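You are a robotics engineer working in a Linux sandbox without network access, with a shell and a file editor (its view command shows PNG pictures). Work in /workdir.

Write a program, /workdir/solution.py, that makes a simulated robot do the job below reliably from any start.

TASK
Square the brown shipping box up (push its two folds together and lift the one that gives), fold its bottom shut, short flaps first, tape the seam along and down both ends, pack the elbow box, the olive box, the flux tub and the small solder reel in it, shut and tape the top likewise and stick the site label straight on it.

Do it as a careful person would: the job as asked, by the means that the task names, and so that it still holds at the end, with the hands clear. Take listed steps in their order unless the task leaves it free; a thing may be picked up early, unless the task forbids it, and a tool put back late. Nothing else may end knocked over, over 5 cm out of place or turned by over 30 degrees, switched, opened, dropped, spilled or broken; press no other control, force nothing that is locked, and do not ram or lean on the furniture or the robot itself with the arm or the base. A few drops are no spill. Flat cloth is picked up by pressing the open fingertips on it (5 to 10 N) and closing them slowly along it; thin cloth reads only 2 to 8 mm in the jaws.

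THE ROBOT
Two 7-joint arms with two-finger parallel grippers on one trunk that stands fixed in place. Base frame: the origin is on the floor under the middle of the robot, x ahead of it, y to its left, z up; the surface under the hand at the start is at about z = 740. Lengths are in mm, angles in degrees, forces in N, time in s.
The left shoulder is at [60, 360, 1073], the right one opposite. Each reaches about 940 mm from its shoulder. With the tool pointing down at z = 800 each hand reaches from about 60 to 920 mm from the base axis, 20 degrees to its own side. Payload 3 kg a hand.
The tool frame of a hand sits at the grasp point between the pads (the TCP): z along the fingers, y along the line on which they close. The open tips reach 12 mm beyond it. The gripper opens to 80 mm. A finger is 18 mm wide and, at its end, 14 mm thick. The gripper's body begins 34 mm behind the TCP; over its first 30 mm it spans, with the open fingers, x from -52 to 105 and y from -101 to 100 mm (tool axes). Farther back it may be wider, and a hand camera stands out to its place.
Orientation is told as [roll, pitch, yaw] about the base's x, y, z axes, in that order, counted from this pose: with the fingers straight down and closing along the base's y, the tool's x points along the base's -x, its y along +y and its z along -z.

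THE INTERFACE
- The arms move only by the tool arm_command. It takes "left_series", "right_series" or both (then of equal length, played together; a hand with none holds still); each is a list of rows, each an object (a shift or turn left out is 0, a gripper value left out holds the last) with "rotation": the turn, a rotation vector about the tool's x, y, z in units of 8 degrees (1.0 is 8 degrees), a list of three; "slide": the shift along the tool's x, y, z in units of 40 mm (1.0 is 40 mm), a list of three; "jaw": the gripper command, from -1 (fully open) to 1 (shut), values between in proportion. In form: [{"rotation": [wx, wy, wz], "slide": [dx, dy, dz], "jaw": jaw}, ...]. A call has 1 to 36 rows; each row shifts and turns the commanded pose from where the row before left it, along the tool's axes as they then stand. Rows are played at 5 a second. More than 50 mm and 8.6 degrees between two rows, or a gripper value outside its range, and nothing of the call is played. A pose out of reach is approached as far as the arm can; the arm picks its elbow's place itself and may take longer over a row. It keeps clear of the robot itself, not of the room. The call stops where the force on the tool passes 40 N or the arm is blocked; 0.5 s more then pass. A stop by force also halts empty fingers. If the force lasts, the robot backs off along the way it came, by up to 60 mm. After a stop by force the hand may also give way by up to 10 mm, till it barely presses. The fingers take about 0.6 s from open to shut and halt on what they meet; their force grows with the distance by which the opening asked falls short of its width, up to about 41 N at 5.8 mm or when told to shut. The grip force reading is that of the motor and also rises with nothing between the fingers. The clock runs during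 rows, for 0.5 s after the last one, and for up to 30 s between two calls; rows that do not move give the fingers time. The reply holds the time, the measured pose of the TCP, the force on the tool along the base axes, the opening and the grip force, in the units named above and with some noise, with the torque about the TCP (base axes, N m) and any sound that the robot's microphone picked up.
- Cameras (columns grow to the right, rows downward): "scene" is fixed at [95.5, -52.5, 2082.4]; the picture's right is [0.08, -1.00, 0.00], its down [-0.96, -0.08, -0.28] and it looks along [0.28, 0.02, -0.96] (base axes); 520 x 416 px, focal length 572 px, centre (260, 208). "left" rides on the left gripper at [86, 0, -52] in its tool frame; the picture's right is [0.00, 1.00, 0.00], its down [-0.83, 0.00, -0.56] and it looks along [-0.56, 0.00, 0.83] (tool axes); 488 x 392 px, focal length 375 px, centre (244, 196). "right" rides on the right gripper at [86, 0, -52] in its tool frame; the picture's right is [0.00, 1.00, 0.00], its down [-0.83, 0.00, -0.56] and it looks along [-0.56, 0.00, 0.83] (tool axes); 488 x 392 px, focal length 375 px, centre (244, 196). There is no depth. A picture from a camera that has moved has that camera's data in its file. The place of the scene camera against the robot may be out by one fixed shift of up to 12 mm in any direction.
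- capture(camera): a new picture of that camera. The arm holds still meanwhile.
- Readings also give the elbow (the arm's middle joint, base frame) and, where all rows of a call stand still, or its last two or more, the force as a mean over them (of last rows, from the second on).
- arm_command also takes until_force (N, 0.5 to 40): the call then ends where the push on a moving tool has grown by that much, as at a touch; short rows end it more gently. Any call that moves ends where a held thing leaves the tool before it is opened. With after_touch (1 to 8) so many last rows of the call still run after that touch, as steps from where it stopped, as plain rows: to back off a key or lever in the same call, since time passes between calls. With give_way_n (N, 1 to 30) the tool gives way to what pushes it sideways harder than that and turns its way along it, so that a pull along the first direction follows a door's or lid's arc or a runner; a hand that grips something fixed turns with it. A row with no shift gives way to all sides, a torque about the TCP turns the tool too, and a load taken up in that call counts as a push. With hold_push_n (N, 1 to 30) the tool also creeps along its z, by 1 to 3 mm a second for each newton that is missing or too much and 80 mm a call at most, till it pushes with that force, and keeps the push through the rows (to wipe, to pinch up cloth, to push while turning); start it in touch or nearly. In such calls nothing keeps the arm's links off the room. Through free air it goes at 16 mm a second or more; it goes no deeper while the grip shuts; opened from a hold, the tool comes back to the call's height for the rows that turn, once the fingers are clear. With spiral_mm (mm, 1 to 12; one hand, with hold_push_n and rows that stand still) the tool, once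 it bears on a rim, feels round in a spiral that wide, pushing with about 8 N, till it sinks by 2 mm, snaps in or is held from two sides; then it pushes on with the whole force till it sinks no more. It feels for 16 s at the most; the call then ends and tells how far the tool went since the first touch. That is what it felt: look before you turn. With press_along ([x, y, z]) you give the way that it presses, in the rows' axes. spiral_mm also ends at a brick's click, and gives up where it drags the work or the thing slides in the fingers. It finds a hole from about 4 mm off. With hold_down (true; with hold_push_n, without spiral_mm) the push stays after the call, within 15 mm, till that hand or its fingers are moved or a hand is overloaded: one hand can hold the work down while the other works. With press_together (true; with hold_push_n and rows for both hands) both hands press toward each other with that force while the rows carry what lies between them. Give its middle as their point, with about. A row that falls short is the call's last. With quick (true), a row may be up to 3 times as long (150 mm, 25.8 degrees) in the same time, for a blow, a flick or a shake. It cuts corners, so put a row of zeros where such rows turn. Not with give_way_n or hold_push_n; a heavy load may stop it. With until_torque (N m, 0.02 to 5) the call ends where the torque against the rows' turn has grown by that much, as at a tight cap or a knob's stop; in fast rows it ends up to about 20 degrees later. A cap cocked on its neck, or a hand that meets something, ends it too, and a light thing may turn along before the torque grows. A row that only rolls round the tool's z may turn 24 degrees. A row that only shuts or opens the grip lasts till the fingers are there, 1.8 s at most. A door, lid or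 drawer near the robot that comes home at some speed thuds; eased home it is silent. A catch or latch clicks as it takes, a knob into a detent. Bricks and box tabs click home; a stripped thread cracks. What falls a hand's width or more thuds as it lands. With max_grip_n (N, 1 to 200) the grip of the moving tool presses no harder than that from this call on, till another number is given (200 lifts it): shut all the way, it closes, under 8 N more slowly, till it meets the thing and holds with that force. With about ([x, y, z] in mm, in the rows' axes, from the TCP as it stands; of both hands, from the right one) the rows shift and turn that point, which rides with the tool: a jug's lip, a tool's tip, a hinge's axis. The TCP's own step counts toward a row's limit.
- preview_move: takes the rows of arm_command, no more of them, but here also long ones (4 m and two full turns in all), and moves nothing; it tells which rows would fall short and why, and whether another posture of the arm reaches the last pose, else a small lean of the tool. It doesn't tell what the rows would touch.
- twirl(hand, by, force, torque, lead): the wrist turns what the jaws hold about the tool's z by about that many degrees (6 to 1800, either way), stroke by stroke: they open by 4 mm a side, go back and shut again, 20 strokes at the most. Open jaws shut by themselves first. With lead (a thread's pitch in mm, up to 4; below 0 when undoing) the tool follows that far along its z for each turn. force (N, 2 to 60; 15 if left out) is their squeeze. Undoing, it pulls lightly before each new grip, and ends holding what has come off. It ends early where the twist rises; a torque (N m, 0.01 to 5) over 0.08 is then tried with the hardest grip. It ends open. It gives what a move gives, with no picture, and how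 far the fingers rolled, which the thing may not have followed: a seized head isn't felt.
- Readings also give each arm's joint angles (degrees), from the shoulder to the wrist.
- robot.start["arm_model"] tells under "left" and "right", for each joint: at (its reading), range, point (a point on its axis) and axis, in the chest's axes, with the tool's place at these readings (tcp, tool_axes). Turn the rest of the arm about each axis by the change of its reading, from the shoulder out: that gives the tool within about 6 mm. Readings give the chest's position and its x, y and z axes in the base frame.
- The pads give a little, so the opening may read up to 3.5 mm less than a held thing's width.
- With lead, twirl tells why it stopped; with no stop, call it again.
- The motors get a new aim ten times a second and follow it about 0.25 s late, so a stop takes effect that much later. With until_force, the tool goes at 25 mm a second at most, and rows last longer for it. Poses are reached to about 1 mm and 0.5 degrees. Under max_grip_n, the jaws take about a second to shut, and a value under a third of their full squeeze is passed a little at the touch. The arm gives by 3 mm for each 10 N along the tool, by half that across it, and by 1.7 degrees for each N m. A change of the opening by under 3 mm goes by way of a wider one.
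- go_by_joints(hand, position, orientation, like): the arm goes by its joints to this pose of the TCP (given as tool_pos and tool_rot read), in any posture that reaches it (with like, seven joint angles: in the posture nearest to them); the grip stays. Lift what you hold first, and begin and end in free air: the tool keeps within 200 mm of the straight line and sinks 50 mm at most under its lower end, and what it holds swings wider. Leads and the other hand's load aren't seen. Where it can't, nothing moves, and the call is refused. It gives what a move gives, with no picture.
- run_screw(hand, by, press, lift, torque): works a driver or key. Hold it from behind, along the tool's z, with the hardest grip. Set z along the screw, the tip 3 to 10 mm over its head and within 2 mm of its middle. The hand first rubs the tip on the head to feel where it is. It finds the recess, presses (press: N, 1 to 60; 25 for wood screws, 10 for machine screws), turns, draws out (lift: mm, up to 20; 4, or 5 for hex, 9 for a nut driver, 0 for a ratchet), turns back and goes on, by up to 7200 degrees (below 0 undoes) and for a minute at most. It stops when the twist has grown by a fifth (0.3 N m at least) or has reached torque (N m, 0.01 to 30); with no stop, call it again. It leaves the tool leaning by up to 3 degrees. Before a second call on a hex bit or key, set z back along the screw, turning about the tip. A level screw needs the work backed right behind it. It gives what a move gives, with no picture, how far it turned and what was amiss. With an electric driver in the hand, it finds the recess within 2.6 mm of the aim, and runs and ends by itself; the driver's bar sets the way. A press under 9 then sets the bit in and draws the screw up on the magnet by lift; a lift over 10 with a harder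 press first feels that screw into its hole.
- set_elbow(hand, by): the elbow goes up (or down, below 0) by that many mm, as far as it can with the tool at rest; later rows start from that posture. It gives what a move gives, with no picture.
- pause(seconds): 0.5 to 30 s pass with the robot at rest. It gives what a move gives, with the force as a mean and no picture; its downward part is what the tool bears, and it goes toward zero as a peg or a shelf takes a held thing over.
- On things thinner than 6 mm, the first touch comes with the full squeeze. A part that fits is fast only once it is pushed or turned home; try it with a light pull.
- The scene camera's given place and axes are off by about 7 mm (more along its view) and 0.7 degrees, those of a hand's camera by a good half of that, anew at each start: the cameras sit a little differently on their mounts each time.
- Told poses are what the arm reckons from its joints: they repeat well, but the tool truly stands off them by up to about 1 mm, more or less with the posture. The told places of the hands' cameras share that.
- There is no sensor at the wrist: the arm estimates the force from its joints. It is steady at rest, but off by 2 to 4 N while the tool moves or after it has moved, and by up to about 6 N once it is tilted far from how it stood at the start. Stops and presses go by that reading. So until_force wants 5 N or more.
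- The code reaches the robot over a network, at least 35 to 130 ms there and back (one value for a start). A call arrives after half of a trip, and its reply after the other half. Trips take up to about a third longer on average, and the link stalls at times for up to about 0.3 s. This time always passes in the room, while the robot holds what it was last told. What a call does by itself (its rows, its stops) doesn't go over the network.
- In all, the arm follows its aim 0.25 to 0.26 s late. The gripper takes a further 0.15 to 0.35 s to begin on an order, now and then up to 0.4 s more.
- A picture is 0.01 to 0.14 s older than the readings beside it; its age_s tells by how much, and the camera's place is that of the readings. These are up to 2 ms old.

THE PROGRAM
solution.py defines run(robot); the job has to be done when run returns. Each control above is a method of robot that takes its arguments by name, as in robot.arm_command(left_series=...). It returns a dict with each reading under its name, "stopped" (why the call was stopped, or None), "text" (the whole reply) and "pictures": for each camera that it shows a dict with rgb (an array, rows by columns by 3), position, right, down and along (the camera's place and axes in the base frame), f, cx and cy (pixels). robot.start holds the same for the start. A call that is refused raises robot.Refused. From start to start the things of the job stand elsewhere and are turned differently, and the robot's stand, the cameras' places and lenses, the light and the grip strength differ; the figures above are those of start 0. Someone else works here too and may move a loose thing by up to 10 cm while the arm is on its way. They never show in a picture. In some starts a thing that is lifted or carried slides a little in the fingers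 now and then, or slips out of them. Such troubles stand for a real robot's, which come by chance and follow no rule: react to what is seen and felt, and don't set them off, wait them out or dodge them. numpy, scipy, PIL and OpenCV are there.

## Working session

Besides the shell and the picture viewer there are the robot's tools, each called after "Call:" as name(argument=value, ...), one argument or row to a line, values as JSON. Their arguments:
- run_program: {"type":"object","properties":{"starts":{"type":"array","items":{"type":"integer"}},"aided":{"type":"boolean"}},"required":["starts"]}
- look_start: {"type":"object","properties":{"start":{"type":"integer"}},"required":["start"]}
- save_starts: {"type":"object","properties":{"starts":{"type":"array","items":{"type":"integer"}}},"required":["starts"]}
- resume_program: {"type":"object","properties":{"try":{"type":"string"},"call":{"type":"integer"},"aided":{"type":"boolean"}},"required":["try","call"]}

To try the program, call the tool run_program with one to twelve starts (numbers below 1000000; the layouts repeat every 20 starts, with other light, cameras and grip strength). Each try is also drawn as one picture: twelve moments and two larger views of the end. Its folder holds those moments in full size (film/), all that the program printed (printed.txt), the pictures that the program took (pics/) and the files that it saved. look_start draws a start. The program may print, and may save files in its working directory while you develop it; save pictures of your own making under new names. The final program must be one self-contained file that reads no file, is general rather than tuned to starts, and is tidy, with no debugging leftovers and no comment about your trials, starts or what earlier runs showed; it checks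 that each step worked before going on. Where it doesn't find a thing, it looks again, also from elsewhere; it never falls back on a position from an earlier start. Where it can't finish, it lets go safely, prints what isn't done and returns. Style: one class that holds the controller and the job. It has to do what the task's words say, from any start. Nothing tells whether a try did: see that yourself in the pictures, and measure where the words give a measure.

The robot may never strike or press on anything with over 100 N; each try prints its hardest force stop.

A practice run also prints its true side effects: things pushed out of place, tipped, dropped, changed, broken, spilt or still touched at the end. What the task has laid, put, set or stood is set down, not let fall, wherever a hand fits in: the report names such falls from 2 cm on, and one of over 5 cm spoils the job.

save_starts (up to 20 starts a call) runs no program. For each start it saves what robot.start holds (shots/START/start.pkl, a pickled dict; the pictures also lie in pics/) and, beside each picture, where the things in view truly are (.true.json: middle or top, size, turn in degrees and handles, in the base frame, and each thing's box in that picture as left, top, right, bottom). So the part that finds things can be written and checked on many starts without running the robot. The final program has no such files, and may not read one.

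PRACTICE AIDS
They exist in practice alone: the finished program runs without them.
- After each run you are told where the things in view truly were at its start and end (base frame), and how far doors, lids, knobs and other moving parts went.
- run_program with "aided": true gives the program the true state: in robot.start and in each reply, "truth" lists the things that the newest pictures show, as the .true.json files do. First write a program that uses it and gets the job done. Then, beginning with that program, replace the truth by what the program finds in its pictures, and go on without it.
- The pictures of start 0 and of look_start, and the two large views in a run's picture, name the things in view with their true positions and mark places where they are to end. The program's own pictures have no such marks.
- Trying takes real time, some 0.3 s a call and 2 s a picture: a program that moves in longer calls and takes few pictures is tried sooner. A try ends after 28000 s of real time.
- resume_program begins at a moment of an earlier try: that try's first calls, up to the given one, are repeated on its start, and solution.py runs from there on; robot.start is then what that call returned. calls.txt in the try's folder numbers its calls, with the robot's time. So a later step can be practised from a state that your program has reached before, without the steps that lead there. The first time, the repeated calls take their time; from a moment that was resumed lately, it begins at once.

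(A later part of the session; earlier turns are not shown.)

```bash
cd /workdir; cat dev/p2.py; cat dev/p9.py; cat dev/harness.py
```

```text
    # ---------------------------------------------------------------- squaring and turning the box

    @staticmethod
    def on_folds(place, opened, lift, squeeze, leans, slope=None):
        """Both hands at the two folds of the tube.

        Its wall creases are opened by an angle, its lower crease is lifted off the table, and its lower
        long wall has a slope (by default the one that keeps the folds level). Once the tube is open, that
        crease stays in one place, since it would jam if it had to slide on the table.
        """
        middle, u, _ = box_frame(place, TABLE + 4 + lift)
        if slope is None:
            slope = math.degrees(math.atan2(SHORT * sind(opened), LONG + SHORT * cosd(opened)))
        left = LONG * (-u * cosd(slope) + UP * sind(slope))
        right = SHORT * (u * cosd(opened - slope) + UP * sind(opened - slope))
        crease = middle + u * np.interp(opened, (30, 85), (-(left + right) @ u / 2, 108))
        inward = squeeze - 3 * sind(min(opened, 90))
        deep = np.interp(opened, (10, 30, 60, 120), (4, 3, 3, -6))
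        return (touching(crease + left + u * inward, tool_axes(u * sind(leans[0]) - UP * cosd(leans[0]), -u),
                         (-9, 0, 10)),
                touching(crease + right - u * inward, tool_axes(-u * sind(leans[1]) - UP * cosd(leans[1]), u),
                         (-9, 0, deep)))

    def make_room(self):
        """Moves the gun and slides the flat box aside, as far as that is needed for the hands to fit beside it."""
        tray = np.append(np.mean(list(self.items.values()), 0)[:2], self.items['olive box'][2])
        obstacles = self.obstacles() + [(outline(block([-108, 108], [-108, 108], [0]), tray), TRAY_RIM)]
        way = box_frame((0, 0, min(self.box[2], 0)), 0)[1]
        for shift in range(0, 61, 10):
            goal = self.box + way * shift
            if self.clearance(self.on_folds(goal, 2, 0, -5, (0, -8), 0)[0], 50, obstacles) > 3:
                break
        self.lying_place = vec(self.work_place[0], np.clip(goal[1], -240, -130), 0)
        self.elbow_room = np.vstack([outline(block([-136, 136], [-212, 0], [0]), goal),
                                     outline(block([-105, 105], [-255], [0]), goal),
                                     outline(block([-110, 110], [-260], [0]), self.lying_place)])
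        self.recover_gun()
        self.ready_gun()
        if shift:
            above = vec(self.box[0], self.box[1], TABLE + 40), turned(UP, self.box[2] + 90) @ FINGERS_DOWN
            self.travel(right=above, gap=50)
            self.attempt(right=[shifted(above, -UP * 30)], step=3, until_force=6)
            pressed = shifted(self.pose('right'), -UP * 2)
            self.move(right=[pressed, shifted(pressed, way * (shift + 3))], step=4)
            self.move(right=[shifted(self.aim['right'], UP * 40)], step=10, pressing=True)

    def part_hands(self):
        """Sets down the box that is held between the hands."""
        self.attempt(*([shifted(self.pose(hand), -UP * 40)] for hand in HANDS), step=2, until_force=6)
        self.withdraw(5, left=vec(0, 22, 3), right=vec(0, -22, 3))

    def square_up(self):
        """Squeezes the flat box open between its folds, overbends its creases and lays it down square."""
        self.go_home('left')
        if self.find_box(FLAT_BOX, carton(1, (0, 0), (0, 0)), distance=480):
            return
        self.make_room()
        self.find_box(FLAT_BOX, distance=480)
        flat = self.box

        def held_flat(lift, squeeze):
            return self.on_folds(flat, 2, lift, squeeze, (0, -8), None if lift else 0)

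        def opening(angle):
            place = flat + (self.lying_place - flat) * np.clip((angle - 25) / 55, 0, 1)
            leans = (max(np.interp(angle, (20, 80), (0, 22)), 1.05 * angle - 95),
                     np.interp(angle, (20, 60, 100), (-8, 8, 0)))
            return self.on_folds(place, angle, np.interp(angle, (10, 45, 80, 100), (45, 25, 20, 2)),
                                 np.interp(angle, (60, 100), (4, 1)), leans)

        beside = held_flat(0, -6)
        self.travel(*(shifted(pose, UP * 110) for pose in beside), gap=50)
        if not self.still_there('right', FLAT_BOX, flat):
            raise Trouble('the box has been moved')
        self.move_both([[shifted(pose, UP * 50) for pose in beside]], step=25)
        self.move_both([[shifted(pose, UP * 6) for pose in beside]], step=4, until_force=10)
        if not self.attempt(*([pose] for pose in beside), step=1, until_force=10):
            if self.pose('left')[0][2] > beside[0][0][2] + 2.5:
                raise Trouble('the fingers did not get down beside the box')
        self.release = self.part_hands
        self.move_both([held_flat(0, 1.5)], step=4, pressing=True)
        self.move_both([held_flat(*stage) for stage in ((3, 2), (8, 2), (25, 2.5), (45, 3), (45, 4))],
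                       step=4, pressing=True)
        self.move_both([opening(angle) for angle in np.arange(4, 131, 3)], pressing=True)
        self.pause(8)
        laying = ((130, 44, 41, 0), (115, 40, 40, 0), (100, 34, 40, -5), (90, 26, 38, -10), (87, 16, 36, -10),
                  (86, 9, 34, -10), (85, 4, 28, -10))
        self.move_both([self.on_folds(self.lying_place, angle, 1, 2, leans, slope)
                        for angle, slope, *leans in laying], step=10, pressing=True)
        apart = vec(0, 15, 6)
        self.move([shifted(self.aim['left'], apart), shifted(self.aim['left'], vec(0, 20, 200))],
                  [shifted(self.aim['right'], vec(0, -30, 6)), shifted(self.aim['right'], vec(0, -40, 60))],
                  step=15, pressing=True)
        self.box, self.release = self.lying_place, None
        self.go_home('left')
        self.expect_box(carton(1, (0, 0), (0, 0)), FLAT_BOX)

    @staticmethod
    def on_end_walls(quarters, place, angle, lift, half):
        """Both hands at the end walls of the box, which is rolled on by an angle from so many quarter turns."""
        bottom, spot, first, leans, _ = TURNS[quarters]
        corners = np.vstack(carton(quarters, bottom, (0, 0))['brown'])
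        corners -= UP * corners[:4, 2].mean()
        roll = turned((0, 1, 0), angle)
        middle, u, v = box_frame(place, TABLE + lift - (corners @ roll.T)[:, 2].min())
        across, _, high = roll @ vec(spot[0], 0, spot[1])
        camera_side = UP * cosd(first - angle) - v * sind(first - angle)
        lean = np.interp(angle, (0, 90), leans)
        return [touching(middle + v * across + UP * high - side * u * half,
                         tool_axes(side * u * cosd(lean) - camera_side * sind(lean), camera_side), (9, 0, 12))
                for side in (1, -1)]

    def quarter_turn(self, quarters, goal):
        """Clamps the box by its end walls and rolls it a quarter turn away from the robot onto a new place.

        The hands rise as they clamp: a tube that leans grows taller as it is squared, and would jam on the table.
        """
        bottom, *_, gap = TURNS[quarters]
        before, after = carton(quarters, bottom, (0, 0)), carton(quarters + 1, bottom, (0, 0))
        if self.find_box(before, after):
            return
        start = self.box

        def clamp(angle, lift, half):
            place = start + (goal - start) * np.clip((angle - 15) / 65, 0, 1)
            return self.on_end_walls(quarters, place, angle, lift, half)

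        tight = HALF_U - 9
        for hand, pose in zip(HANDS, clamp(0, 220, 170)):
            self.reach(hand, pose, CLAMPING[hand])
        self.move_both([clamp(0, 100, 150), clamp(0, 0, 150)], step=30, gap=gap)
        self.raise_elbow('left', 1310)
        self.move_both([clamp(0, 0, HALF_U + 10)], step=10)
        self.release = self.part_hands
        self.move_both([clamp(0, 3, HALF_U), clamp(0, 9, HALF_U - 4), clamp(0, 16, tight)], step=3, pressing=True)
        self.move_both([clamp(angle, 20, tight) for angle in range(0, 91, 5)], step=20, pressing=True)
        self.move_both([clamp(90, -1, tight)], step=5, pressing=True)
        self.pause(2)
        self.move_both([clamp(90, -1, HALF_U + 4)], step=3, pressing=True)
        self.box, self.release = goal, None
        self.move_both([clamp(90, 0, 140), clamp(90, 130, 160)], step=25)
        self.go_home()
        self.expect_box(after, before)

    # ---------------------------------------------------------------- flaps

    def on_short_flaps(self, rim, angle, lift=0):
        """Both open hands with their inner fingers on the short flaps, their cameras clear of the long ones."""
        middle, u, v = box_frame(self.box, rim - 4)
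        radius = np.interp(angle, (0, 15, 90, 105), (75, 72, 36, 34))
        inward = radius * sind(angle) - CARD * cosd(angle) - np.interp(angle, (80, 100), (7, -7))
        height = radius * cosd(angle) + CARD * sind(angle) + lift
        return [touching(middle - side * u * (LONG / 2 - inward) + UP * height,
                         tool_axes(-UP, -v * cosd(12) - side * u * sind(12)), (0, -side * 47, 12)) for side in (1, -1)]

    def on_long_flaps(self, rim, angle, lift=0, inside=False):
        """Both shut hands on the long flaps, the left one on the near flap."""
        middle, u, v = box_frame(self.box, rim)
        radius = np.interp(angle, (0, 90), (72, 60))
        inward = radius * sind(angle) + (12 if inside else -12 - CARD * cosd(angle))
        height = radius * cosd(angle) + (0 if inside else CARD * sind(angle)) + lift
        return [touching(middle - side * (v * (SHORT / 2 - inward) + u * (45 + lift / 2)) + UP * height,
                         tool_axes(side * u * sind(20) - UP * cosd(20), -side * u), (9, 0, 12)) for side in (1, -1)]

    def go_to_long_flaps(self, rim, angle, *hands):
        """Takes hands off the short flaps and sets them at the long ones."""
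        def ways(*pairs):
            return {hand: [pair[HANDS.index(hand)] for pair in pairs] for hand in hands}

        self.move(**{hand: [shifted(self.aim[hand], UP * 135)] for hand in hands}, step=25, pressing=True)
        self.travel(**{hand: way[0] for hand, way in ways(self.on_long_flaps(rim, angle, 50)).items()}, gap=0)
        self.move(**ways(*(self.on_long_flaps(rim, on) for on in np.arange(angle, 1, 7))), step=20)

    def fold_flaps(self, rim, long_flaps_at):
        """Overbends the short flaps so that they stay down, then folds the long ones over them.

        If they catch, the left hand goes on holding its short flap till the far long flap has taken it over.
        """
        first = long_flaps_at - 14
        near, far = zip(*(self.on_long_flaps(rim, angle) for angle in (10, 20, 30, 40)))
        for caught, overbend in enumerate((156, 162, 166)):
            self.travel(*self.on_short_flaps(rim, -15, 50), gap=80)
            self.move_both([self.on_short_flaps(rim, -15)], step=25)
            self.move_both([self.on_short_flaps(rim, angle) for angle in [*range(0, 150, 15), overbend]],
                           step=15, pressing=True)
            self.pause(10)
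            self.move_both([self.on_short_flaps(rim, 125), self.on_short_flaps(rim, 95)], step=25, pressing=True)
            if caught:
                self.move([shifted(self.aim['left'], -35 * box_frame(self.box, 0)[2])], step=10, pressing=True)
                self.go_to_long_flaps(rim, first, 'right')
                self.move(right=far, step=10)
                self.go_to_long_flaps(rim, first, 'left')
            else:
                self.go_to_long_flaps(rim, first, *HANDS)
            if self.attempt(near, far[-1:] if caught else far, pressing=True, until_force=15):
                break
            self.move_both([self.on_long_flaps(rim, first), self.on_long_flaps(rim, first, 60)], step=20)
        else:
            raise Trouble('the long flaps catch on the short ones')
        self.move_both([self.on_long_flaps(rim, angle) for angle in (50, 60, 75, 88, 93)], step=15, pressing=True)
        self.pause(10)
        self.move_both([self.on_long_flaps(rim, 60), self.on_long_flaps(rim, 30), self.on_long_flaps(rim, 20, 60)],
                       step=20, pressing=True)
        self.go_home()

    def fold_bottom(self):
        shapes = [carton(2, flaps, (0, 0)) for flaps in ((0, 0), (88, 0), (88, 52))]
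        if self.find_box(*shapes) < 2:
            self.fold_flaps(RIM_INVERTED, 0)
            self.expect_box(*shapes[::-1])

    # ---------------------------------------------------------------- the job

    def steps(self):
        return [('find the things', self.survey),
                ('square the box up', self.square_up),
                ('turn its bottom up', lambda: self.quarter_turn(1, self.work_place)),
                ('fold its bottom shut', self.fold_bottom),
                ('tape its bottom', self.tape_bottom),
                ('turn it on its side', lambda: self.quarter_turn(2, self.lying_place)),
                ('turn it upright', lambda: self.quarter_turn(3, self.work_place)),
                ('spread its flaps', self.spread_flaps),
                *((f'pack the {name}', lambda name=name: self.pack(name)) for name in ITEMS),
                ('fold its top shut', self.fold_top),
                ('tape its top', self.tape_top),
                ('lay the label on', self.lay_label),
                ('press the label down', self.press_label),
                ('return the tape gun', self.return_gun)]

    def succeeds(self, action):
        try:
            action()
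        except (Trouble, self.robot.Refused) as trouble:
            print(f'Trouble: {trouble}')
            return False
        return True

    def persist(self, step):
        """Does a step, and after trouble lets go and begins it again, which starts with a new look."""
        for _ in range(ATTEMPTS):
            if self.succeeds(step):
                return True
            if not (self.succeeds(self.let_go) or self.succeeds(self.let_go)):
                break
        return False

    def work(self):
        steps = self.steps()
        for number, (_, step) in enumerate(steps):
            if not self.persist(step):
                print('Not done:', ', '.join(name for name, _ in steps[number:]))
                return
        print('The box is packed, taped and labelled.')


def run(robot):
    Packer(robot).work()

# ======== development harness ========
import pickle, base64, sys, traceback
np.set_printoptions(suppress=True, precision=1, linewidth=200)
class Counted:
    def __init__(s, r): s.r = r; s.n = 0; s.start = r.start; s.Refused = r.Refused
    def __getattr__(s, k):
        def f(**kw):
            s.n += 1; return getattr(s.r, k)(**kw)
        return f
class Dev(Packer):
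    truth = {}
    def heard(self): return ' '.join(line for line in self.readings['text'].splitlines() if line.startswith('heard'))
    def where(s): return [f'{f.name}:{f.lineno}' for f in traceback.extract_stack() if f.name not in ('where', 'roll', 'attempt', 'move', 'move_both', 'note', 'log')][-1]
    def log(s, *a): print(f'[{s.robot.n} {s.where()}]', *a)
    def note(s, reply):
        super().note(reply)
        for l in reply['text'].splitlines():
            if (l.startswith('heard') and 'rip' not in l) or 'leant' in l or 'out of reach' in l: s.log(l[:260])
        if reply.get('stopped'): s.log('STOP', reply['stopped'].replace('the force on the tool changed by as much as was asked; the commanded pose now l', 'touch#').split('#')[0][:110], s.pose('left')[0], s.pose('right')[0])
        for h in HANDS:
            q = np.array(reply.get(h + '_joint angles', [0, 0, 0, 90, 0, 90, 0]))
            m = np.minimum(q - vec(-164, -99, -164, 6, -164, -33, -209), vec(164, 99, 164, 174, 164, 179, 119) - q).min()
            if m < 8 and np.abs(q - getattr(s, 'q' + h, 0)).max() > 8: s.log('LIMIT', h, q); setattr(s, 'q' + h, q)
        if 'out of reach' in reply['text'] or VERBOSE > 1: s.log(*[vec(*reply[h + k]).round().astype(int) for h in HANDS for k in ('_tool_pos', '_joint angles', '_elbow')])
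        return reply
    def attempt(s, *a, **k):
        r = super().attempt(*a, **k)
        if k.get('pressing') and VERBOSE and 'tape' not in s.where() and 'wall' not in s.where(): s.log('F', s.force('left'), s.force('right'), s.opening('left'), s.opening('right'))
        return r
    def swing(s, h, *a, **k):
        q = vec(*s.readings[h + '_joint angles']); super().swing(h, *a, **k); s.log('swing', h, q.round(), vec(*s.readings[h + '_joint angles']).round())
    def capture(s, hand):
        r = s.robot.capture(camera=hand); s.truth = {t['name'].replace('brown shipping ', ''): t for t in r.get('truth') or []}
        return r['pictures'][hand]
    def find(s, name, *a, **k):
        p = super().find(name, *a, **k); T = s.truth
        ang = ' '.join(''.join(w[0] for w in k.split()[1:]) + '=%.0f' % v['now'] for k, v in sorted(T.items()) if 'now' in v and abs(v['now']) > 0.6) if name == 'box' else ''
        t = T.get({'box': 'box inside', 'label': 'site label', 'tape gun': 'red tape gun'}.get(name, name), {})
        print(f'[{s.robot.n}] found', name, *p, *(['true', t.get('top', t.get('centre')), t.get('yaw'), ang] if t else [])); return p
    def sight_gun(s, reach=None):
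        super().sight_gun(reach); s.log('gun reach', reach and round(reach, 1), s.roller_in_tool, 'grip', s.readings['right_finger_force'])
    def sight_seam(s, top):
        b = s.box; super().sight_seam(top); s.log('seam', s.box - b, 'true', s.truth.get('box inside', {}).get('top'), s.box)
    def align_camera(s, h, *a):
        super().align_camera(h, *a); s.log('aligned', h, np.degrees(s.sight_error[h]).round(2))
    def still_there(s, hand, shape, place):
        r = super().still_there(hand, shape, place); t, c = s.agreement(s.view, shape, place); p = s.fit(s.view, shape, place)[0]
        s.log('still' if r else 'MOVED', 'match %.2f gain %.2f' % (t / max(c, 1), (s.agreement(s.view, shape, p)[0] - t) / max(c, 1)), p - place)
        return r
    def succeeds(s, action):
        try: action()
        except (Trouble, s.robot.Refused) as e:
            print('TROUBLE', f'[{s.robot.n}]', str(e)[:110], *[f'{f.name}:{f.lineno}' for f in traceback.extract_tb(e.__traceback__) if f.name not in ('<lambda>', 'move', 'move_both', 'attempt', 'roll')][1:]); return False
        return True
    def check_label(s):
        r = super().check_label(); s.log('label', r, s.box, s.truth.get('site label')); return r
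    def roll(s, top, *places, **k):
        super().roll(top, *places, **k)
        position, axes = s.pose('right'); m, u, v = box_frame(s.box, top); q = position + axes @ s.roller_in_tool - m
        s.log('roller', vec(*places[-1]), vec(q @ u, q[2], q @ v), s.opening('right'), s.force('right'), s.force('left'), s.heard()[7:])
    def bear_on_wall(s, top, side, *a):
        r = super().bear_on_wall(top, side, *a); s.log('   wall', a, vec(*s.roller_place(top, side)), 'pry %.1f' % s.prised(), s.force('right'), s.heard()[7:]); return r
    def work(s):
        steps = s.steps(); first = 0
        if STATE:
            first, s.robot.n, state = pickle.loads(base64.b64decode(STATE)); s.__dict__.update(state); s.release = None; s.lost_at = None; s.gun_berth = s.gun if s.gun_berth is None else s.gun_berth
        for i, (name, step) in list(enumerate(steps + [('end', None)]))[first:]:
            state = {k: v for k, v in s.__dict__.items() if k not in ('robot', 'readings', 'truth', 'view')}
            pickle.dump((i, s.robot.n, state), open(f'state{i}.pkl', 'wb'))
            if step is None or i > LAST: print('DONE'); break
            print(f'== {i} {name} (call {s.robot.n})')
            if not s.persist(step): print('GAVE UP', name); return
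            if i == 0: print('box', s.box, 'gun', s.gun, 'label', s.label, 'work', s.work_place, 'mount', *s.mount_error.values())
import builtins
LOG = open('log.txt', 'w')
def print(*a):
    builtins.print(*a, file=LOG, flush=True)
    if str(a[0]).startswith(('TROUBLE', 'DONE', 'GAVE')): builtins.print(*a)
def run(robot):
    Dev(Counted(robot)).work()
```

```bash
cd /workdir; sed -n 1,250p dev/p3.py
```

```text
    # ---------------------------------------------------------------- taping

    def on_gun_handle(self, tipped, lift=0, reach=GUN_REACH):
        """The right hand on the handle of the gun, which is tipped up on its roller by an angle.

        The hand starts upright and leans to meet the gun, with which it is in line from GUN_IN_LINE on.
        Its camera then faces the side of the roll that is open.
        """
        axes = turned(UP, self.gun[2])
        nose = resting(vec(GUN_ROLLER[0] + ROLLER_RADIUS, GUN_GRIP[1], 0), self.gun_rest) * (1, 1, 0)
        grip = nose + turned((0, 1, 0), tipped) @ vec(-reach - ROLLER_RADIUS, 0, GUN_LEVEL - TABLE)
        lean = np.interp(tipped, (0, GUN_IN_LINE, 90), (0, 90 - GUN_IN_LINE, 0))
        return (vec(self.gun[0], self.gun[1], TABLE + lift) + axes @ grip,
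                axes @ turned((0, 1, 0), -lean) @ turned(UP, 180 - self.gun_rest[0]) @ FINGERS_DOWN)

    def on_resting_gun(self, place, along=-65, flip=0, lift=0):
        """The upright right hand on the handle of the gun as it rests, with its camera towards the end or flipped."""
        axes = turned(UP, place[2])
        spot = resting(vec(along, GUN_GRIP[1], 0), self.gun_rest)
        return vec(place[0], place[1], lift) + axes @ spot, axes @ turned(UP, flip) @ FINGERS_DOWN

    def on_gun_roll(self, place, flip, lift=0, tilt=0):
        """The right hand across the roll of the gun, which stands on edge and is tilted onto its plate by an angle."""
        axes, side = turned(UP, place[2]), np.sign(self.gun_rest[0])
        core, lean = resting(vec(*GUN_CORE[:2], 0), self.gun_rest), turned((0, 1, 0), -self.gun_rest[1] - 8)
        edge, turn = vec(core[0], side * 27, TABLE), turned((1, 0, 0), -side * tilt)
        return (vec(place[0], place[1], lift) + axes @ (edge + turn @ (core + lean @ UP * 40 - edge)),
                axes @ turn @ lean @ turned(UP, flip) @ FINGERS_DOWN)

    def wrist_flips(self, turn=0):
        """The ways round in which the right hand can take the resting gun and turn it by an angle."""
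        yaws = {flip: wrap(self.gun[2] + flip - 30) + 30 for flip in (0, 180)}
        return [flip for flip, yaw in yaws.items() if -110 < min(yaw, yaw + turn) and max(yaw, yaw + turn) < 161]

    def holds_gun(self):
        return 17 < self.opening('right') < 38

    def grip_gun(self, squeeze, width=21):
        self.grip('right', 0, squeeze)
        if not -4 < self.opening('right') - width < 6:
            self.grip('right', min(width + 40, 80))
            raise Trouble('the tape gun was missed')

    def carry_gun(self, goal, along=-65, flip=0):
        """Moves the resting gun to another place, just clear of the table, and turns it there."""
        def above(place, lift, ahead=0):
            position, axes = self.on_resting_gun(place, along + ahead, flip, lift)
            return position, lean @ axes

        lean = self.outward_lean('right', self.on_resting_gun(self.gun, along)[0], 300)
        flat = self.gun_rest in (FACE_UP, FACE_DOWN)
        self.travel(right=above(self.gun, 110 - 40 * flat, 50), height=1000, gap=60)
        self.move(right=[above(self.gun, 80 - 40 * flat), above(self.gun, 0)], step=10)
        self.grip_gun(200, 21 if flat else 30)
        places = (self.gun, np.append(goal[:2], self.gun[2]), goal)
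        self.move(right=[above(place, 4) for place in places] + [above(goal, 0)], step=10, turn=4)
        self.gun = goal
        self.grip('right', 60)
        self.move(right=[above(goal, 80 - 40 * flat), above(goal, 110 - 40 * flat, 50)], step=25)

    def tip_gun_up(self):
        """Lifts the end of the handle in a loose grip till the gun is in line with the fingers, and grips it hard."""
        self.move(right=[self.on_gun_handle(0)], step=20)
        self.grip_gun(15)
        self.move(right=[self.on_gun_handle(angle) for angle in np.linspace(0, GUN_IN_LINE, 15)], pressing=True)
        self.grip('right', 0)
        self.roller_in_tool, self.release = vec(0, 0, GUN_REACH), self.put_gun_back

    def lay_gun_flat(self, height):
        """Takes the gun that stands on edge by its roll, and tilts it onto its plate at its berth."""
        flip = self.wrist_flips()[0]
        goal = self.gun_berth + np.sign(self.gun_rest[0]) * 60 * box_frame(self.gun, 0)[1]
        goal[2] = self.gun[2]
        self.travel(right=self.on_gun_roll(self.gun, flip, 70), gap=80)
        self.move(right=[self.on_gun_roll(self.gun, flip)], step=6, until_force=10)
        self.grip_gun(200, 53)
        self.move(right=[self.on_gun_roll(self.gun, flip, 40)], step=15)
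        self.travel(right=self.on_gun_roll(goal, flip, 40), height=height)
        self.move(right=[self.on_gun_roll(goal, flip, 2, tilt) for tilt in range(0, 51, 10)], step=10, turn=4)
        self.gun = self.gun_berth
        self.grip('right', 80)
        self.withdraw(5, right=-self.aim['right'][1][:, 2] * 50)
        self.withdraw(right=UP * 80)

    def slide_gun(self, shift):
        """Draws the gun along the table with the fingertips pressed on its roll."""
        roll = resting(GUN_ROLL, self.gun_rest)
        top = np.append(outline(roll, self.gun).mean(0), roll[:, 2].max())
        off_middle = 20 * (self.gun_rest in (FACE_UP, FACE_DOWN))
        poses = [touching(top, turned(UP, yaw) @ turned((0, 1, 0), -12) @ FINGERS_DOWN, (-off_middle, 0, 12))
                 for yaw in range(-90, 151, 15)]
        pose = max(poses, key=lambda pose: self.clearance(pose, 30, [self.box_obstacle()]))
        self.travel(right=shifted(pose, UP * 25), gap=30)
        self.attempt(right=[shifted(pose, -UP * 20)], step=3, until_force=6)
        pressed = shifted(self.pose('right'), -UP * 3)
        self.move(right=[pressed, shifted(pressed, np.append(shift, 0))], step=5)
        self.move(right=[shifted(self.aim['right'], UP * 40)], step=10, pressing=True)
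        self.gun = self.gun + np.append(shift, 0)

    def drag_gun(self, shift, turn=0):
        """Shifts and turns the resting gun by that part of its handle at which the hand has most room."""
        roll = resting(GUN_ROLL, self.gun_rest)
        obstacles = [self.box_obstacle(), (outline(roll, self.gun), roll[:, 2].max() - 10)]

        def room(grip):
            return min(self.clearance(self.on_resting_gun(self.gun, *grip), 60, obstacles), 12)

        spots = (-135,) if self.gun_rest == ON_NOSE else (-65, -95, -125)
        grip = max(((along, flip) for along in spots for flip in self.wrist_flips(turn)), key=room)
        if room(grip) > 3:
            self.carry_gun(self.gun + np.append(shift, turn), *grip)
        else:
            self.slide_gun((0, 80 * np.sign(self.gun[1] - self.box[1])))

    def recover_gun(self):
        """Finds the gun and, if it has fallen, brings it back to its berth and lays it face up. Tells if it had."""
        for moves in range(9):
            self.find_gun()
            way_back, turn = (self.gun_berth - self.gun)[:2], wrap(self.gun_berth[2] - self.gun[2])
            astray = np.linalg.norm(way_back) > 120 or abs(turn) > 35
            if self.gun_rest == FACE_UP and not astray:
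                return moves > 0
            flat, side = self.gun_rest in (FACE_UP, FACE_DOWN), np.sign(self.gun[1] - self.box[1])
            past_box = self.gun[1] < self.box[1] - HALF_U - 40
            poses = [self.on_gun_handle(angle) for angle in (0, 20, 40)] if flat else [self.on_gun_roll(self.gun, 0)]
            cramped = min(self.clearance(pose, 60, [self.box_obstacle()]) for pose in poses) < 10
            if flat and astray and past_box:
                self.drag_gun(way_back, np.clip(turn, -90, 90))
            elif cramped or (flat and astray and side < 0):
                self.drag_gun((0, side * 80))
            elif flat:
                self.travel(right=self.on_gun_handle(0, 70), gap=60)
                self.tip_gun_up()
                self.put_gun_back(1100 if past_box else 1300)
            else:
                self.lay_gun_flat(900 if past_box else 1100)
        raise Trouble('the tape gun could not be laid straight')

    def gun_lies_well(self, place, margin=0):
        """Whether a place for the gun suits the arm that picks it up and leaves room for the work on the box."""
        grip = outline(np.array([GUN_GRIP]), place)[0]
        return (math.dist(grip, SHOULDER['right']) > NEAREST_GRIP + margin and -35 < place[2] < 12
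                and all(depth_in(self.elbow_room, point) < -margin for point in outline(GUN_BODY, place)))

    def ready_gun(self):
        """Unless the gun lies well, carries it to the nearest free place that does."""
        if self.gun_lies_well(self.gun):
            return
        covered = outline(GUN_BODY, self.gun)

        def cost(place):
            points = [(x, y, TABLE) for x, y in outline(GUN_BODY, place) if depth_in(covered, (x, y)) < -30]
            table = self.sample(self.view['colours']['table'], np.reshape(points, (-1, 3)))
            return math.hypot(*(place - self.gun_home)[:2] * (2, 1)) + 40 * np.sum(table < 0)

        places = [vec(self.gun_home[0] + dx, self.gun_home[1] + dy, np.clip(self.gun_home[2], -25, 5))
                  for dx in (-20, 0, 20, 40) for dy in range(0, -200, -10)]
        places = [place for place in places if self.gun_lies_well(place, 10)]
        if not places:
            raise Trouble('there is no room for the tape gun')
        self.carry_gun(min(places, key=cost))
        self.find_gun()

    def take_gun(self):
        """Picks the gun up, so that it hangs in line with the fingers, and measures it."""
        self.ready_gun()
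        self.gun_berth = self.gun
        self.reach('right', self.on_gun_handle(0, 260, GUN_REACH - 70), ELBOW_WIDE)
        self.move(right=[self.on_gun_handle(0, 70, GUN_REACH - 70)], gap=60)
        if not self.still_there('right', LYING_GUN, self.gun):
            raise Trouble('the tape gun has been moved')
        self.tip_gun_up()
        upright = shifted(self.on_gun_handle(90), -110 * box_frame(self.gun, 0)[2])
        self.move(right=[self.on_gun_handle(GUN_IN_LINE, 15), shifted(upright, UP * 12)], step=25)
        if self.attempt(right=[shifted(upright, -UP * 20)], step=2, until_force=6):
            raise Trouble('the tape gun did not touch the table')
        reach = self.pose('right')[0][2] - TABLE - ROLLER_RADIUS
        self.move(right=[shifted(upright, UP * 60)], step=20)
        self.sight_gun(reach)

    def sight_gun(self, reach=None):
        """Measures by the red core of its roll how the gun sits in the fingers.

        The first time, its reach from the fingers to the roller's axis has to be given. Later on it can only
        have slid outwards.
        """
        view = self.look('right')
        position, axes = self.pose('right')
        self.handle_width = self.opening('right')
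        mask = cv2.morphologyEx((view['colours']['red'] > 0).astype(np.uint8), cv2.MORPH_CLOSE, np.ones((3, 3)))
        for border in cv2.findContours(mask, cv2.RETR_EXTERNAL, cv2.CHAIN_APPROX_NONE)[0]:
            left, top, width, height = cv2.boundingRect(border)
            if 95 < width < 190 and 20 < height < 110 and 60 < left < 190 and top > 0:
                break
        else:
            raise Trouble('the tape gun sits askew in the fingers')
        middle, size, _ = cv2.fitEllipse(border)
        eye = (view['position'] - position) @ axes
        ray = view['axes'] @ np.append(middle - view['middle'], view['focal']) @ axes / max(size)
        core_to_roller = vec(*GUN_ROLLER) - GUN_CORE
        if reach is not None:
            self.core_depth = reach - core_to_roller[0] - eye[2]
            self.core_size = self.core_depth / ray[2]
        core = eye + ray * max(self.core_size, self.core_depth / ray[2])
        core[1] = GUN_GRIP[1] - GUN_CORE[1]
        self.gun_in_tool = turned((0, 1, 0), math.degrees(math.atan2(core[0] - GUN_CORE[2], core[2]))) @ GUN_HANGING
        self.roller_in_tool = core + self.gun_in_tool @ core_to_roller

    def put_gun_back(self, height=1100):
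        """Stands the gun on its roller at its berth and lays it down in a loose grip."""
        if not self.holds_gun():
            return
        self.gun, self.gun_rest, reach = self.gun_berth, FACE_UP, self.roller_in_tool[2]
        self.travel(right=self.on_gun_handle(GUN_IN_LINE, 25, reach), height=height)
        self.attempt(right=[self.on_gun_handle(GUN_IN_LINE, -3, reach)], step=4, until_force=6)
        self.grip('right', 0, 15)
        self.move(right=[self.on_gun_handle(angle, 0, reach) for angle in np.linspace(GUN_IN_LINE - 3, 0, 18)])
        self.grip('right', 60)
        self.release = None
        self.move(right=[self.on_gun_handle(0, 70, reach - 70)], step=25)

    def on_roller(self, top, along, height, lean=0, across=0):
        """The right hand that puts the axis of the gun's roller at a place by the box's top."""
        middle, u, v = box_frame(self.box, top)
        nose, back = u * sind(lean) - UP * cosd(lean), -u * cosd(lean) - UP * sind(lean)
        axes = np.column_stack([nose, back, np.cross(nose, back)]) @ self.gun_in_tool.T
        return touching(middle + u * along + UP * height + v * across, axes, self.roller_in_tool)

    def on_seam(self, top, height, back=0):
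        """The open left hand with a finger on each long flap, leaning away from where the tape starts."""
        middle, u, v = box_frame(self.box, top + height)
        along = (u * cosd(125) + v * sind(125)) * sind(47) - UP * cosd(47)
        return touching(middle + u * (40 - back / 3) - v * (back + 4), tool_axes(along, UP), (-9, 0, 12))

    def on_left_end(self, top, height):
        """The open left hand on the top at its left end, a finger on each side of the tape."""
        middle, u, _ = box_frame(self.box, top + height)
        return touching(middle - u * 85, tool_axes(u * sind(30) - UP * cosd(30), -u), (9, 0, 12))

    def roll(self, top, *places, **options):
        self.move(right=[self.on_roller(top, *place) for place in places], **options)

    def roller_lift(self):
        """How far the arm has given way upwards at the roller."""
        (position, axes), (aim, aimed_axes) = self.pose('right'), self.aim['right']
        return (position - aim + (axes - aimed_axes) @ self.roller_in_tool)[2]

    def prised(self):
        """The angle by which the gun has tilted in the fingers, as told by how far it has prised them open."""
```

```bash
cd /workdir; sed -n 251,475p dev/p3.py
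```

```text
        return max(self.opening('right') - self.handle_width, 0) / GAP_PER_DEGREE

    def roller_place(self, top, side):
        """Where the roller truly is, along the seam and in height, while it bears on the wall at one side."""
        middle, u, v = box_frame(self.box, top)
        position, axes = self.pose('right')
        tilt = abs(side) * PADS_GIVE + self.prised()
        roller = position + turned(v, -side * tilt) @ axes @ self.roller_in_tool - middle
        return roller @ u, roller[2]

    def bear_on_wall(self, top, side, height, push):
        """Goes to a height on an end wall while pushing so much deeper.

        The fingers cannot hold much against the gun's long lever. On the left wall the hand leans to make up
        for what they yield; on the right wall the gun lies level, and a weak grip jabs it so that its mass helps.
        """
        middle, u, v = box_frame(self.box, top)
        along, now = self.roller_place(top, side)
        position, axes = self.aim['right']
        nose, roller = axes @ self.gun_in_tool[:, 0], middle + u * along + UP * now
        lean = END_LEAN if side > 0 else max(3, self.prised() - 6)
        turn = turned(v, math.degrees(math.atan2(nose @ u, -nose[2])) - lean)
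        goal = roller + turn @ (position - roller) + UP * (height - now) - side * push * u, turn @ axes
        if side > 0 and (self.readings['right_finger_force'] < WEAK_GRIP or self.prised() > 2):
            self.move(right=[shifted(goal, u * out) for out in (18, 18, 18, -18, 0)], pressing=True)
        else:
            self.move(right=[goal], step=4, pressing=True)

    def stick_on_wall(self, top, side, height, push, rips):
        """Pushes the roller deeper step by step, till the tape has been heard more than so many times."""
        unloaded = self.force('right')
        self.bear_on_wall(top, side, height, push)
        while (self.rips <= rips and self.prised() < MOST_PRISED and abs(self.force('right') - unloaded)[1] < 9
               and side * self.roller_place(top, side)[0] > ROLLER_ON_WALL - 15):
            self.bear_on_wall(top, side, height, push)

    def jab_left_wall(self, top, height):
        """Strikes the roller on the left wall till the tape is heard; each blow lets the gun slide down a little."""
        rips = self.rips
        for _ in range(3):
            self.roll(top, *((depth - ROLLER_ON_WALL, height, 3) for depth in (-11, -11, -11, 38, 8)),
                      step=100, pressing=True, quick=True)
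            self.roller_in_tool[2] += JAB_SLIDE
            if self.rips > rips:
                break

    def sight_seam(self, top):
        """Corrects the place of the box by its seam, which shows as a dark line in one picture with the gun."""
        self.sight_gun()
        middle, u, v = box_frame(self.box, top - 1)
        pivot = middle - u * 66

        def darkness(line):
            across, turn = line
            points = pivot + v * across + np.outer(np.arange(-45, 46, 3), turned(UP, turn) @ u)
            on, *beside = (self.sample(self.view['brightness'], points + v * aside) for aside in (0, -3, 3))
            return np.clip(np.min(beside, 0) - on, -0.3, 0.3).mean()

        lines = [(across, turn) for across in np.arange(-24, 24, 0.5) for turn in np.arange(-6, 6, 0.5)]
        across, turn = max(lines, key=darkness)
        if darkness((across, turn)) > 0.03:
            self.box = np.append((pivot + v * across + turned(UP, turn) @ u * 66)[:2], self.box[2] + turn)

    def start_tape(self, top):
        """Presses the tape on the left wall and rolls it up onto the top, while the left hand holds the flaps shut."""
        wall, rips = -ROLLER_ON_WALL, self.rips
        self.roll(top, (wall - 15, 0, 3), (wall - 10, -TAIL, 3), step=25)
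        feeble = self.readings['right_finger_force'] < FEEBLE_GRIP
        if feeble:
            self.jab_left_wall(top, -TAIL)
        else:
            self.roll(top, (wall + 8, -TAIL, 3), step=4, pressing=True)
            self.stick_on_wall(top, -1, -TAIL, 6, rips)
        if self.rips == rips:
            raise Trouble('the tape does not stick')
        if feeble:
            self.roll(top, (wall + 8, -10, 3), step=8, pressing=True)
            self.jab_left_wall(top, -10)
        else:
            self.bear_on_wall(top, -1, -28, 5)
            self.stick_on_wall(top, -1, -6, 4, self.rips)
        wall = max(wall, self.roller_place(top, -1)[0])
        self.roll(top, (wall + 4, -5), (wall + 4, 30), step=8, pressing=True)
        landing = wall + 30 + GUN_REACH * sind(self.prised())
        self.roll(top, (landing, 30), (landing, 24), step=8, pressing=True)
        for height in range(21, -10, -3):
            self.roll(top, (landing, height), step=3, pressing=True)
            if self.roller_lift() > 3:
                break
        else:
            raise Trouble('the tape gun did not get onto the top')
        self.roller_in_tool[2] += self.roller_place(top, 0)[1] - ROLLER_RADIUS - 0.5

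    def tape_seam(self, top):
        """Rolls along the seam with the handle about above the roller, so that the push does not tilt the gun."""
        self.roll(top, (-60, 8, -5), (0, 7.5, -10), (60, 7, -15), step=10, pressing=True)
        behind = 60 - self.roller_place(top, -1)[0]
        self.roll(top, (102 + behind, 6, -18), step=10, pressing=True)

    def end_tape(self, top):
        """Rolls the tape over the right edge and down the wall, and cuts it by raising the gun's handle."""
        wall = ROLLER_ON_WALL
        self.roll(top, (HALF_U + 6, 7, -18), (wall + 6, 11, -18), step=4, pressing=True)
        self.roll(top, (wall + 10, 10, -40), (wall + 10, 2, END_LEAN), step=10, turn=4)
        rips = self.rips
        self.bear_on_wall(top, 1, -12, 2)
        self.stick_on_wall(top, 1, -28, 3, rips)
        self.stick_on_wall(top, 1, -TAIL - 2, 2, self.rips)
        wall = self.roller_place(top, 1)[0]
        self.roll(top, (wall - 8, -TAIL, -41), step=6, turn=3, pressing=True)
        self.roll(top, (wall + 65, -TAIL, -37), step=10, pressing=True)

    def run_tape(self, top):
        """Rolls the tape up the left wall, along the seam and down the right wall, and cuts it there."""
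        ready = self.on_roller(top, 350, 110, 0, 25)
        self.move(right=[(np.append((self.pose('right')[0][:2] + ready[0][:2]) / 2, 1230), self.aim['right'][1]), ready])
        self.travel(left=self.on_seam(top, 70, 110), height=top + 130, gap=80)
        self.swing('left', self.on_seam(top, 70, 110), like=ELBOW_BACK)
        self.move([self.on_seam(top, 45, 110)])
        self.release = lambda: self.break_off_taping(top)
        self.roll(top, (220, 85, -20, 25), (-ROLLER_ON_WALL - 25, 85, -20, 25), (-ROLLER_ON_WALL - 25, 40))
        self.move([self.on_seam(top, 70, 60), self.on_seam(top, 70)], step=30)
        self.move([self.on_seam(top, 20), self.on_seam(top, 10)], step=10)
        self.move([self.on_seam(top, -8)], step=3, pressing=True)
        self.sight_seam(top)
        self.start_tape(top)
        aside = self.on_seam(top, 25, 110)
        self.attempt([self.on_seam(top, 25), aside], step=20)
        if math.dist(self.pose('left')[0], aside[0]) > 30:
            raise Trouble('the left hand did not get out of the way')
        self.tape_seam(top)
        self.move([self.on_seam(top, 60, 150), shifted(self.on_left_end(top, 60), vec(-100, 60, 0)),
                   self.on_left_end(top, 30), self.on_left_end(top, 10)])
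        self.move([self.on_left_end(top, -5.5)], step=2)
        self.end_tape(top)
        self.roll(top, (ROLLER_ON_WALL + 120, 20, -20))
        self.release = self.put_gun_back
        self.move([self.on_left_end(top, 40)], step=20)
        self.go_home('left')

    def break_off_taping(self, top):
        """Takes the gun off the box while that is still held, then the left hand, and puts the gun back."""
        side = np.sign(self.roller_place(top, 0)[0])
        _, u, v = box_frame(self.box, top)
        if self.roller_place(top, 0)[1] < 5:
            self.withdraw(8, right=u * side * (30 + GUN_REACH * sind(self.prised()) * (side < 0)))
        self.withdraw(right=UP * max(40 - self.roller_place(top, 0)[1], 0))
        if self.pose('left')[0][2] < top + 50:
            for height in (40, 95):
                self.withdraw(left=UP * (top + height - self.pose('left')[0][2]))
            self.withdraw(left=-v * 110 - u * 40)
        along = self.roller_place(top, 0)[0]
        self.attempt(right=[self.on_roller(top, min(along, 220), 95, -20, 25), self.on_roller(top, 220, 95, -20, 25),
                            self.on_roller(top, 300, 95, -10)])
        self.release = self.put_gun_back
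        self.put_gun_back()

    def tape_holds(self, top):
        """Looks from both ends whether the tape runs along the whole seam and down both walls."""
        middle, u, v = box_frame(self.box, top)
        seam = [middle + u * along for along in range(-105, 106, 15)]
        along_seam, down_walls = [], []
        self.go_home('right')
        for hand, side in zip(HANDS, (-1, 1)):
            axes = tool_axes(-UP * cosd(12) - side * u * sind(12), side * u)
            self.travel(**{hand: touching(middle + side * u * 300 + UP * 200, axes, CAMERA_IN_TOOL)}, gap=80)
            view = self.look(hand)
            points = np.array(seam + [middle + side * u * HALF_U - UP * depth for depth in (12, 22, 32)])
            warmth = [self.sample(view['warmth'], points + v * across) for across in (-14, 14, -55, 55)]
            taped = np.max(warmth[:2], 0) - np.mean(warmth[2:], 0) > 0.18
            along_seam.append(taped[:len(seam)])
            down_walls.append(taped[len(seam):])
        self.go_home()
        return np.any(along_seam, 0).all() and np.all(down_walls)

    def restore_box(self, top):
        """Slides the box back to the work place between both hands, if it has been pushed away. Tells if it had."""
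        def beside(place, half, lift=0):
            middle, u, _ = box_frame(place, top - 22 + lift)
            return [touching(middle - side * u * half, tool_axes(side * u * sind(35) - UP * cosd(35), -side * u),
                             (-9, 0, 12)) for side in (1, -1)]

        if math.dist(self.box[:2], self.work_place[:2]) < 35 and abs(self.box[2]) < 12:
            return False
        self.go_home()
        self.travel(*beside(self.box, HALF_U + 25, 100), gap=80)
        self.move_both([beside(self.box, HALF_U + 25), beside(self.box, HALF_U + 8)], step=20)
        self.release = lambda: self.withdraw(5, left=vec(0, 25, 0), right=vec(0, -25, 0))
        self.move_both([beside(place, HALF_U - 5) for place in np.linspace(self.box, self.work_place, 5)],
                       step=5, pressing=True)
        self.box, self.release = self.work_place, None
        self.move_both([beside(self.box, HALF_U + 25), beside(self.box, HALF_U + 25, 100)], step=15, pressing=True)
        self.go_home()
        return True

    def tape(self, top, folded, shut):
        taped = self.find_box(folded, shut)
        if self.recover_gun():
            self.find_box(folded, shut)
        if self.restore_box(top):
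            self.find_box(folded, shut)
        if taped and self.tape_holds(top):
            return
        self.take_gun()
        self.run_tape(top)
        self.put_gun_back()
        self.expect_box(shut, folded)
        if not self.tape_holds(top):
            raise Trouble('the tape does not run the whole way')

    def tape_bottom(self):
        self.tape(TOP_INVERTED, carton(2, (88, 52), (0, 0)), carton(2, (90, 90), (0, 0)))
        self.recover_gun()
        self.go_home()

    def tape_top(self):
        self.tape(TOP_UPRIGHT, carton(0, (90, 90), (88, 52)), carton(0, (90, 90), (90, 90)))

    def return_gun(self):
        """Brings the gun back to its own place, if it had to be moved to be picked up."""
        self.recover_gun()
        if math.dist(self.gun[:2], self.gun_home[:2]) > 28 or abs(wrap(self.gun[2] - self.gun_home[2])) > 15:
            self.carry_gun(self.gun_home)
            self.find_gun()
        self.go_home()
```

```bash
cd /workdir; cat dev/p4.py dev/p5.py
```

```text
    # ---------------------------------------------------------------- packing

    def spread_flaps(self):
        """Bends the long flaps outwards, to make way for the hand."""
        self.find_box(carton(0, (90, 90), (0, 0)), carton(0, (90, 90), (0, SPREAD)))
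        self.travel(*self.on_long_flaps(RIM_UPRIGHT, 10, 50, True), gap=0)
        self.move_both([self.on_long_flaps(RIM_UPRIGHT, angle, 0, True) for angle in (10, 0, -15, -30, -45)], step=15)
        self.pause(5)
        self.move_both([self.on_long_flaps(RIM_UPRIGHT, 0, 0, True), self.on_long_flaps(RIM_UPRIGHT, 0, 60, True)],
                       step=20)

    def grasp(self, name, size, offset):
        """The pose for taking an item that leaves the hand most room, and the width gripped."""
        length, width, height = size
        place = self.items[name]
        obstacles = self.obstacles(but=name) + [self.box_obstacle(spread=32)]
        options = []
        for turn in range(0, 360, 15 if length == width else 90 if length < 60 and height < 50 else 180):
            yaw = wrap(place[2] + turn + 90) - 90
            across = width if turn % 180 == 0 else length
            for depth in (21, 16, 12):
                top = vec(place[0], place[1], TRAY_FLOOR + height)
                pose = touching(top, turned(UP, yaw) @ FINGERS_DOWN, (offset * (length > width), 0, 12 - depth))
                room = self.clearance(pose, across + 20, obstacles)
                merit = min(room, 10) + depth / 3 - abs(yaw + 70) / 100 - 20 * (not -235 < yaw < 50)
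                options.append((merit, len(options), pose, across))
        return max(options)[2:]

    def over_item(self, pose, lift):
        return pose[0] + UP * lift, self.outward_lean('left', pose[0], 370, min(lift / 50, 1)) @ pose[1]

    def pick(self, name, offset):
        """Takes an item with its middle so far from the fingers' line, and returns the pose and the item's height."""
        for _ in range(3):
            size, shape = self.find_item(name)
            pose, width = self.grasp(name, size, offset)
            self.travel(left=self.over_item(pose, 110), height=1000, gap=80)
            if self.still_there('left', shape, self.items[name]):
                break
        doubt = 14 if name in self.dropped else 6
        gap = min(width + 14 + doubt, 80)
        self.move([self.over_item(pose, 35)], step=25, gap=gap)
        if not self.attempt([pose], step=5, until_force=8):
            raise Trouble(f'the fingers came down on the {name}')
        self.grip('left', 0, 30)
        if abs(self.opening('left') - width) > doubt:
            self.grip('left', gap)
            raise Trouble(f'the {name} was missed')
        self.release = lambda: self.put_item_back(pose, gap)
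        self.move([self.over_item(pose, 50)], step=20)
        return pose, size[2]

    def put_item_back(self, pose, gap):
        if self.opening('left') > 20:
            self.travel(left=self.over_item(pose, 50), height=pose[0][2] + 205)
            self.attempt([shifted(pose, -UP * 7)], step=4, until_force=6)
            self.grip('left', gap)
            self.move([self.over_item(pose, 50)], step=20)

    def find_open_box(self):
        self.find_box(carton(0, (90, 90), (0, SPREAD)))
        self.go_home('right')

    def slide_box(self, distance):
        """Slides the open box to the right, or back, by its right flap."""
        middle, u, v = box_frame(self.box, RIM_UPRIGHT + FLAP - 26)
        first, last = ((middle + u * (HALF_U - 2 + along), tool_axes(-UP, -v)) for along in (0, distance))
        self.travel(right=shifted(first, UP * 60), gap=40)
        self.move(right=[first], step=8, until_force=8)
        self.grip('right', 0)
        self.attempt(right=[last], step=6)
        self.box[:2] += u[:2] * distance
        self.grip('right', 40)
        self.withdraw(right=UP * 60)
        self.find_open_box()

    def stray_in_box(self):
        """Whether something shows on the floor of the box, beside what has been placed there."""
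        middle, u, v = box_frame(self.box, TABLE + 30)
        view = self.look_from('left', self.viewpoint('left', middle, 400, 0))
        spots = [middle + u * along + v * across for along in range(-110, 111, 10) for across in range(-70, 71, 10)
                 if abs(along) > 40 or not self.placed]
        return np.sum(self.sample(view['colours']['foreign'], np.array(spots)) > 0.5) > 6

    def fell_into_box(self, name):
        """Looks for an item that slipped out on its way; unless it lies in the box, makes room for the hand at it."""
        self.items[name][:2] = (self.items[name][:2] + self.lost_at[:2]) / 2
        self.dropped.add(name)
        self.lost_at = None
        try:
            self.find_item(name)
        except NotFound:
            if self.stray_in_box():
                return True
            raise
        walls = self.box_obstacle()[0]
        depth = depth_in(walls, self.items[name])
        if -120 < depth < 0:
            self.go_home('left')
            free = min(-depth_in(walls, point) for point in outline(GUN_BODY, self.gun))
            self.slide_box(min(140 + depth, free - 10))
        return depth > 0

    def set_down(self, name, on_floor, highest):
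        """Lowers an item till it stands at most so high in the box, if need be beside the middle, and lets go."""
        clear = UP * (WALL + FLAP + 15)
        self.travel(left=shifted(on_floor, clear), height=(on_floor[0] + clear)[2])
        self.raise_elbow('left', 1280)
        for along in (0, 50, -50) if self.dropped else (0,):
            pose = shifted(on_floor, box_frame(self.box, 0)[1] * along)
            self.move([shifted(pose, UP * (highest + 7))], step=20)
            if self.attempt([shifted(pose, -UP * 14)], step=2, until_force=6):
                raise Trouble(f'the {name} found nothing to stand on')
            if self.pose('left')[0][2] < pose[0][2] + highest:
                self.grip('left', self.opening('left') + 19)
                self.release = None
                self.placed.add(name)
                self.move([shifted(pose, clear)], step=30)
                return
            self.move([shifted(pose, UP * (WALL - 15))], step=20)
        raise Trouble(f'the {name} did not get down into the box')

    def carry_into_box(self, name):
        across, base = ITEMS[name][4:]
        level = ITEMS[base][2] if base in self.placed else 0
        hand_across = across if level else np.clip(across, -26, 26)
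        pose, height = self.pick(name, -abs(across - hand_across))
        aside = self.work_place[1] - self.box[1]
        if self.dropped and aside > 25:
            self.travel(left=(np.append(HOME['left'][:2], pose[0][2] + 205), pose[1]), height=pose[0][2] + 205)
            self.slide_box(-aside)
        middle, _, v = box_frame(self.box, pose[0][2] + TABLE + CARD - TRAY_FLOOR)
        self.set_down(name, (middle + v * hand_across, tool_axes(-UP, -v * np.sign(across))),
                      WALL - 6 - height if self.dropped else level + 18)

    def pack(self, name):
        if name not in self.placed:
            self.go_home()
            self.find_open_box()
            if self.lost_at is None or not self.fell_into_box(name):
                self.carry_into_box(name)
        del self.items[name]

    def fold_top(self):
        shapes = [carton(0, (90, 90), flaps) for flaps in ((0, SPREAD), (88, 0), (88, 52))]
        self.go_home()
        if self.find_box(*shapes) < 2:
            self.fold_flaps(RIM_UPRIGHT, SPREAD)
            self.expect_box(*shapes[::-1])

    # ---------------------------------------------------------------- labelling

    def on_label(self, back, up):
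        """The right hand, one finger above the other, at the end of the label that juts out of the feeder."""
        middle, u, v = box_frame(self.label, LABEL_LEVEL + up)
        return touching(middle + v * (17 - LABEL_LENGTH / 2 - back),
                        tool_axes(v * cosd(35) - UP * sind(35), -u), (0, 0, 12))

    def laying_label(self, slope, tilt, free_length, back=0, up=0):
        """The right hand with the label, which slopes down to where its far end belongs on the near flap."""
        middle, u, v = box_frame(self.box, TOP_UPRIGHT + 2 + up)
        far_end = middle + v * LABEL_ACROSS + u * (LABEL_LENGTH / 2 + 5 - back)
        return touching(far_end + free_length * (UP * sind(slope) - u * cosd(slope)),
                        tool_axes(u * cosd(tilt) - UP * sind(tilt), v), (0, 0, 12))

    def peel_label(self):
        self.find_label()
        self.travel(left=(vec(*HOME['left']) + (-50, 180, 0), FINGERS_DOWN))
        self.travel(right=(vec(520, -100, 1100), FINGERS_DOWN), gap=30)
        self.swing('right', (vec(520, -50, 1080), self.on_label(0, 0)[1]), like=REACHING_AHEAD)
        self.move(right=[self.on_label(40, 150), self.on_label(40, 30)], step=30)
        self.move(right=[self.on_label(25, 2), self.on_label(0, 2), self.on_label(-2, 11)], step=8)
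        self.grip('right', 0)
        self.move(right=[self.on_label(0, 30), self.on_label(5, 60), self.on_label(20, 110)], step=5)

    def label_on_box(self):
        """The place of the label on the box, if the right hand's camera sees it there."""
        middle, _, v = box_frame(self.box, TOP_UPRIGHT)
        expected = (*(middle + v * LABEL_ACROSS)[:2], self.box[2] + 90)
        place, match = self.fit(self.look('right'), label_sheet(TOP_UPRIGHT), expected)
        return place - (0, 0, 90) if match > 0.5 else None

    def check_label(self):
        middle, _, v = box_frame(self.box, TOP_UPRIGHT)
        self.travel(right=self.viewpoint('right', middle + v * LABEL_ACROSS, 330), gap=42)
        place = self.label_on_box()
        if place is None:
            raise Trouble('the label is not on the box')
        return place

    def lay_label(self):
        """Lays the label on the near flap, far end first, and once more if it stays stuck to the finger."""
        arc = ((44, 35, 97), (36, 40, 96), (28, 45, 95), (20, 50, 95), (13, 54, 94), (8, 56, 93))
        self.go_home()
        self.find_box(carton(0, (90, 90), (90, 90)))
        self.go_home('right')
        self.peel_label()
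        for _ in range(ATTEMPTS):
            self.travel(right=self.laying_label(*arc[0], up=25), height=980)
            self.move(right=[self.laying_label(*stage) for stage in arc], step=3, turn=2)
            self.grip('right', 8)
            self.move(right=[self.laying_label(*arc[-1], *away) for away in ((10, 8), (25, 15), (45, 40))], step=4)
            if self.label_on_box() is not None:
                return
            self.grip('right', 0)
        self.check_label()

    def press_label(self):
        """Presses the label down with both fingertips, spot by spot."""
        middle, u, v = box_frame(self.check_label(), TOP_UPRIGHT + 12)
        axes = tool_axes(-UP, -v)
        self.travel(right=(middle + UP * 12, axes), gap=42)
        self.attempt(right=[(middle - UP * 8, axes)], step=2, until_force=6)
        middle[2] = self.pose('right')[0][2]
        for across in (0, -24, 24):
            spots = [middle + v * across + u * along for along in (21, 7, -7, -21)]
            self.move(right=[(middle + UP * 6, axes)] + [(spot + UP * height, axes) for spot in spots
                                                         for height in (6, 3, 1, -1, -3, -5, -5, -5, 6, 6)], step=25)
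        self.move(right=[shifted(self.aim['right'], UP * 60)])
        self.check_label()
```

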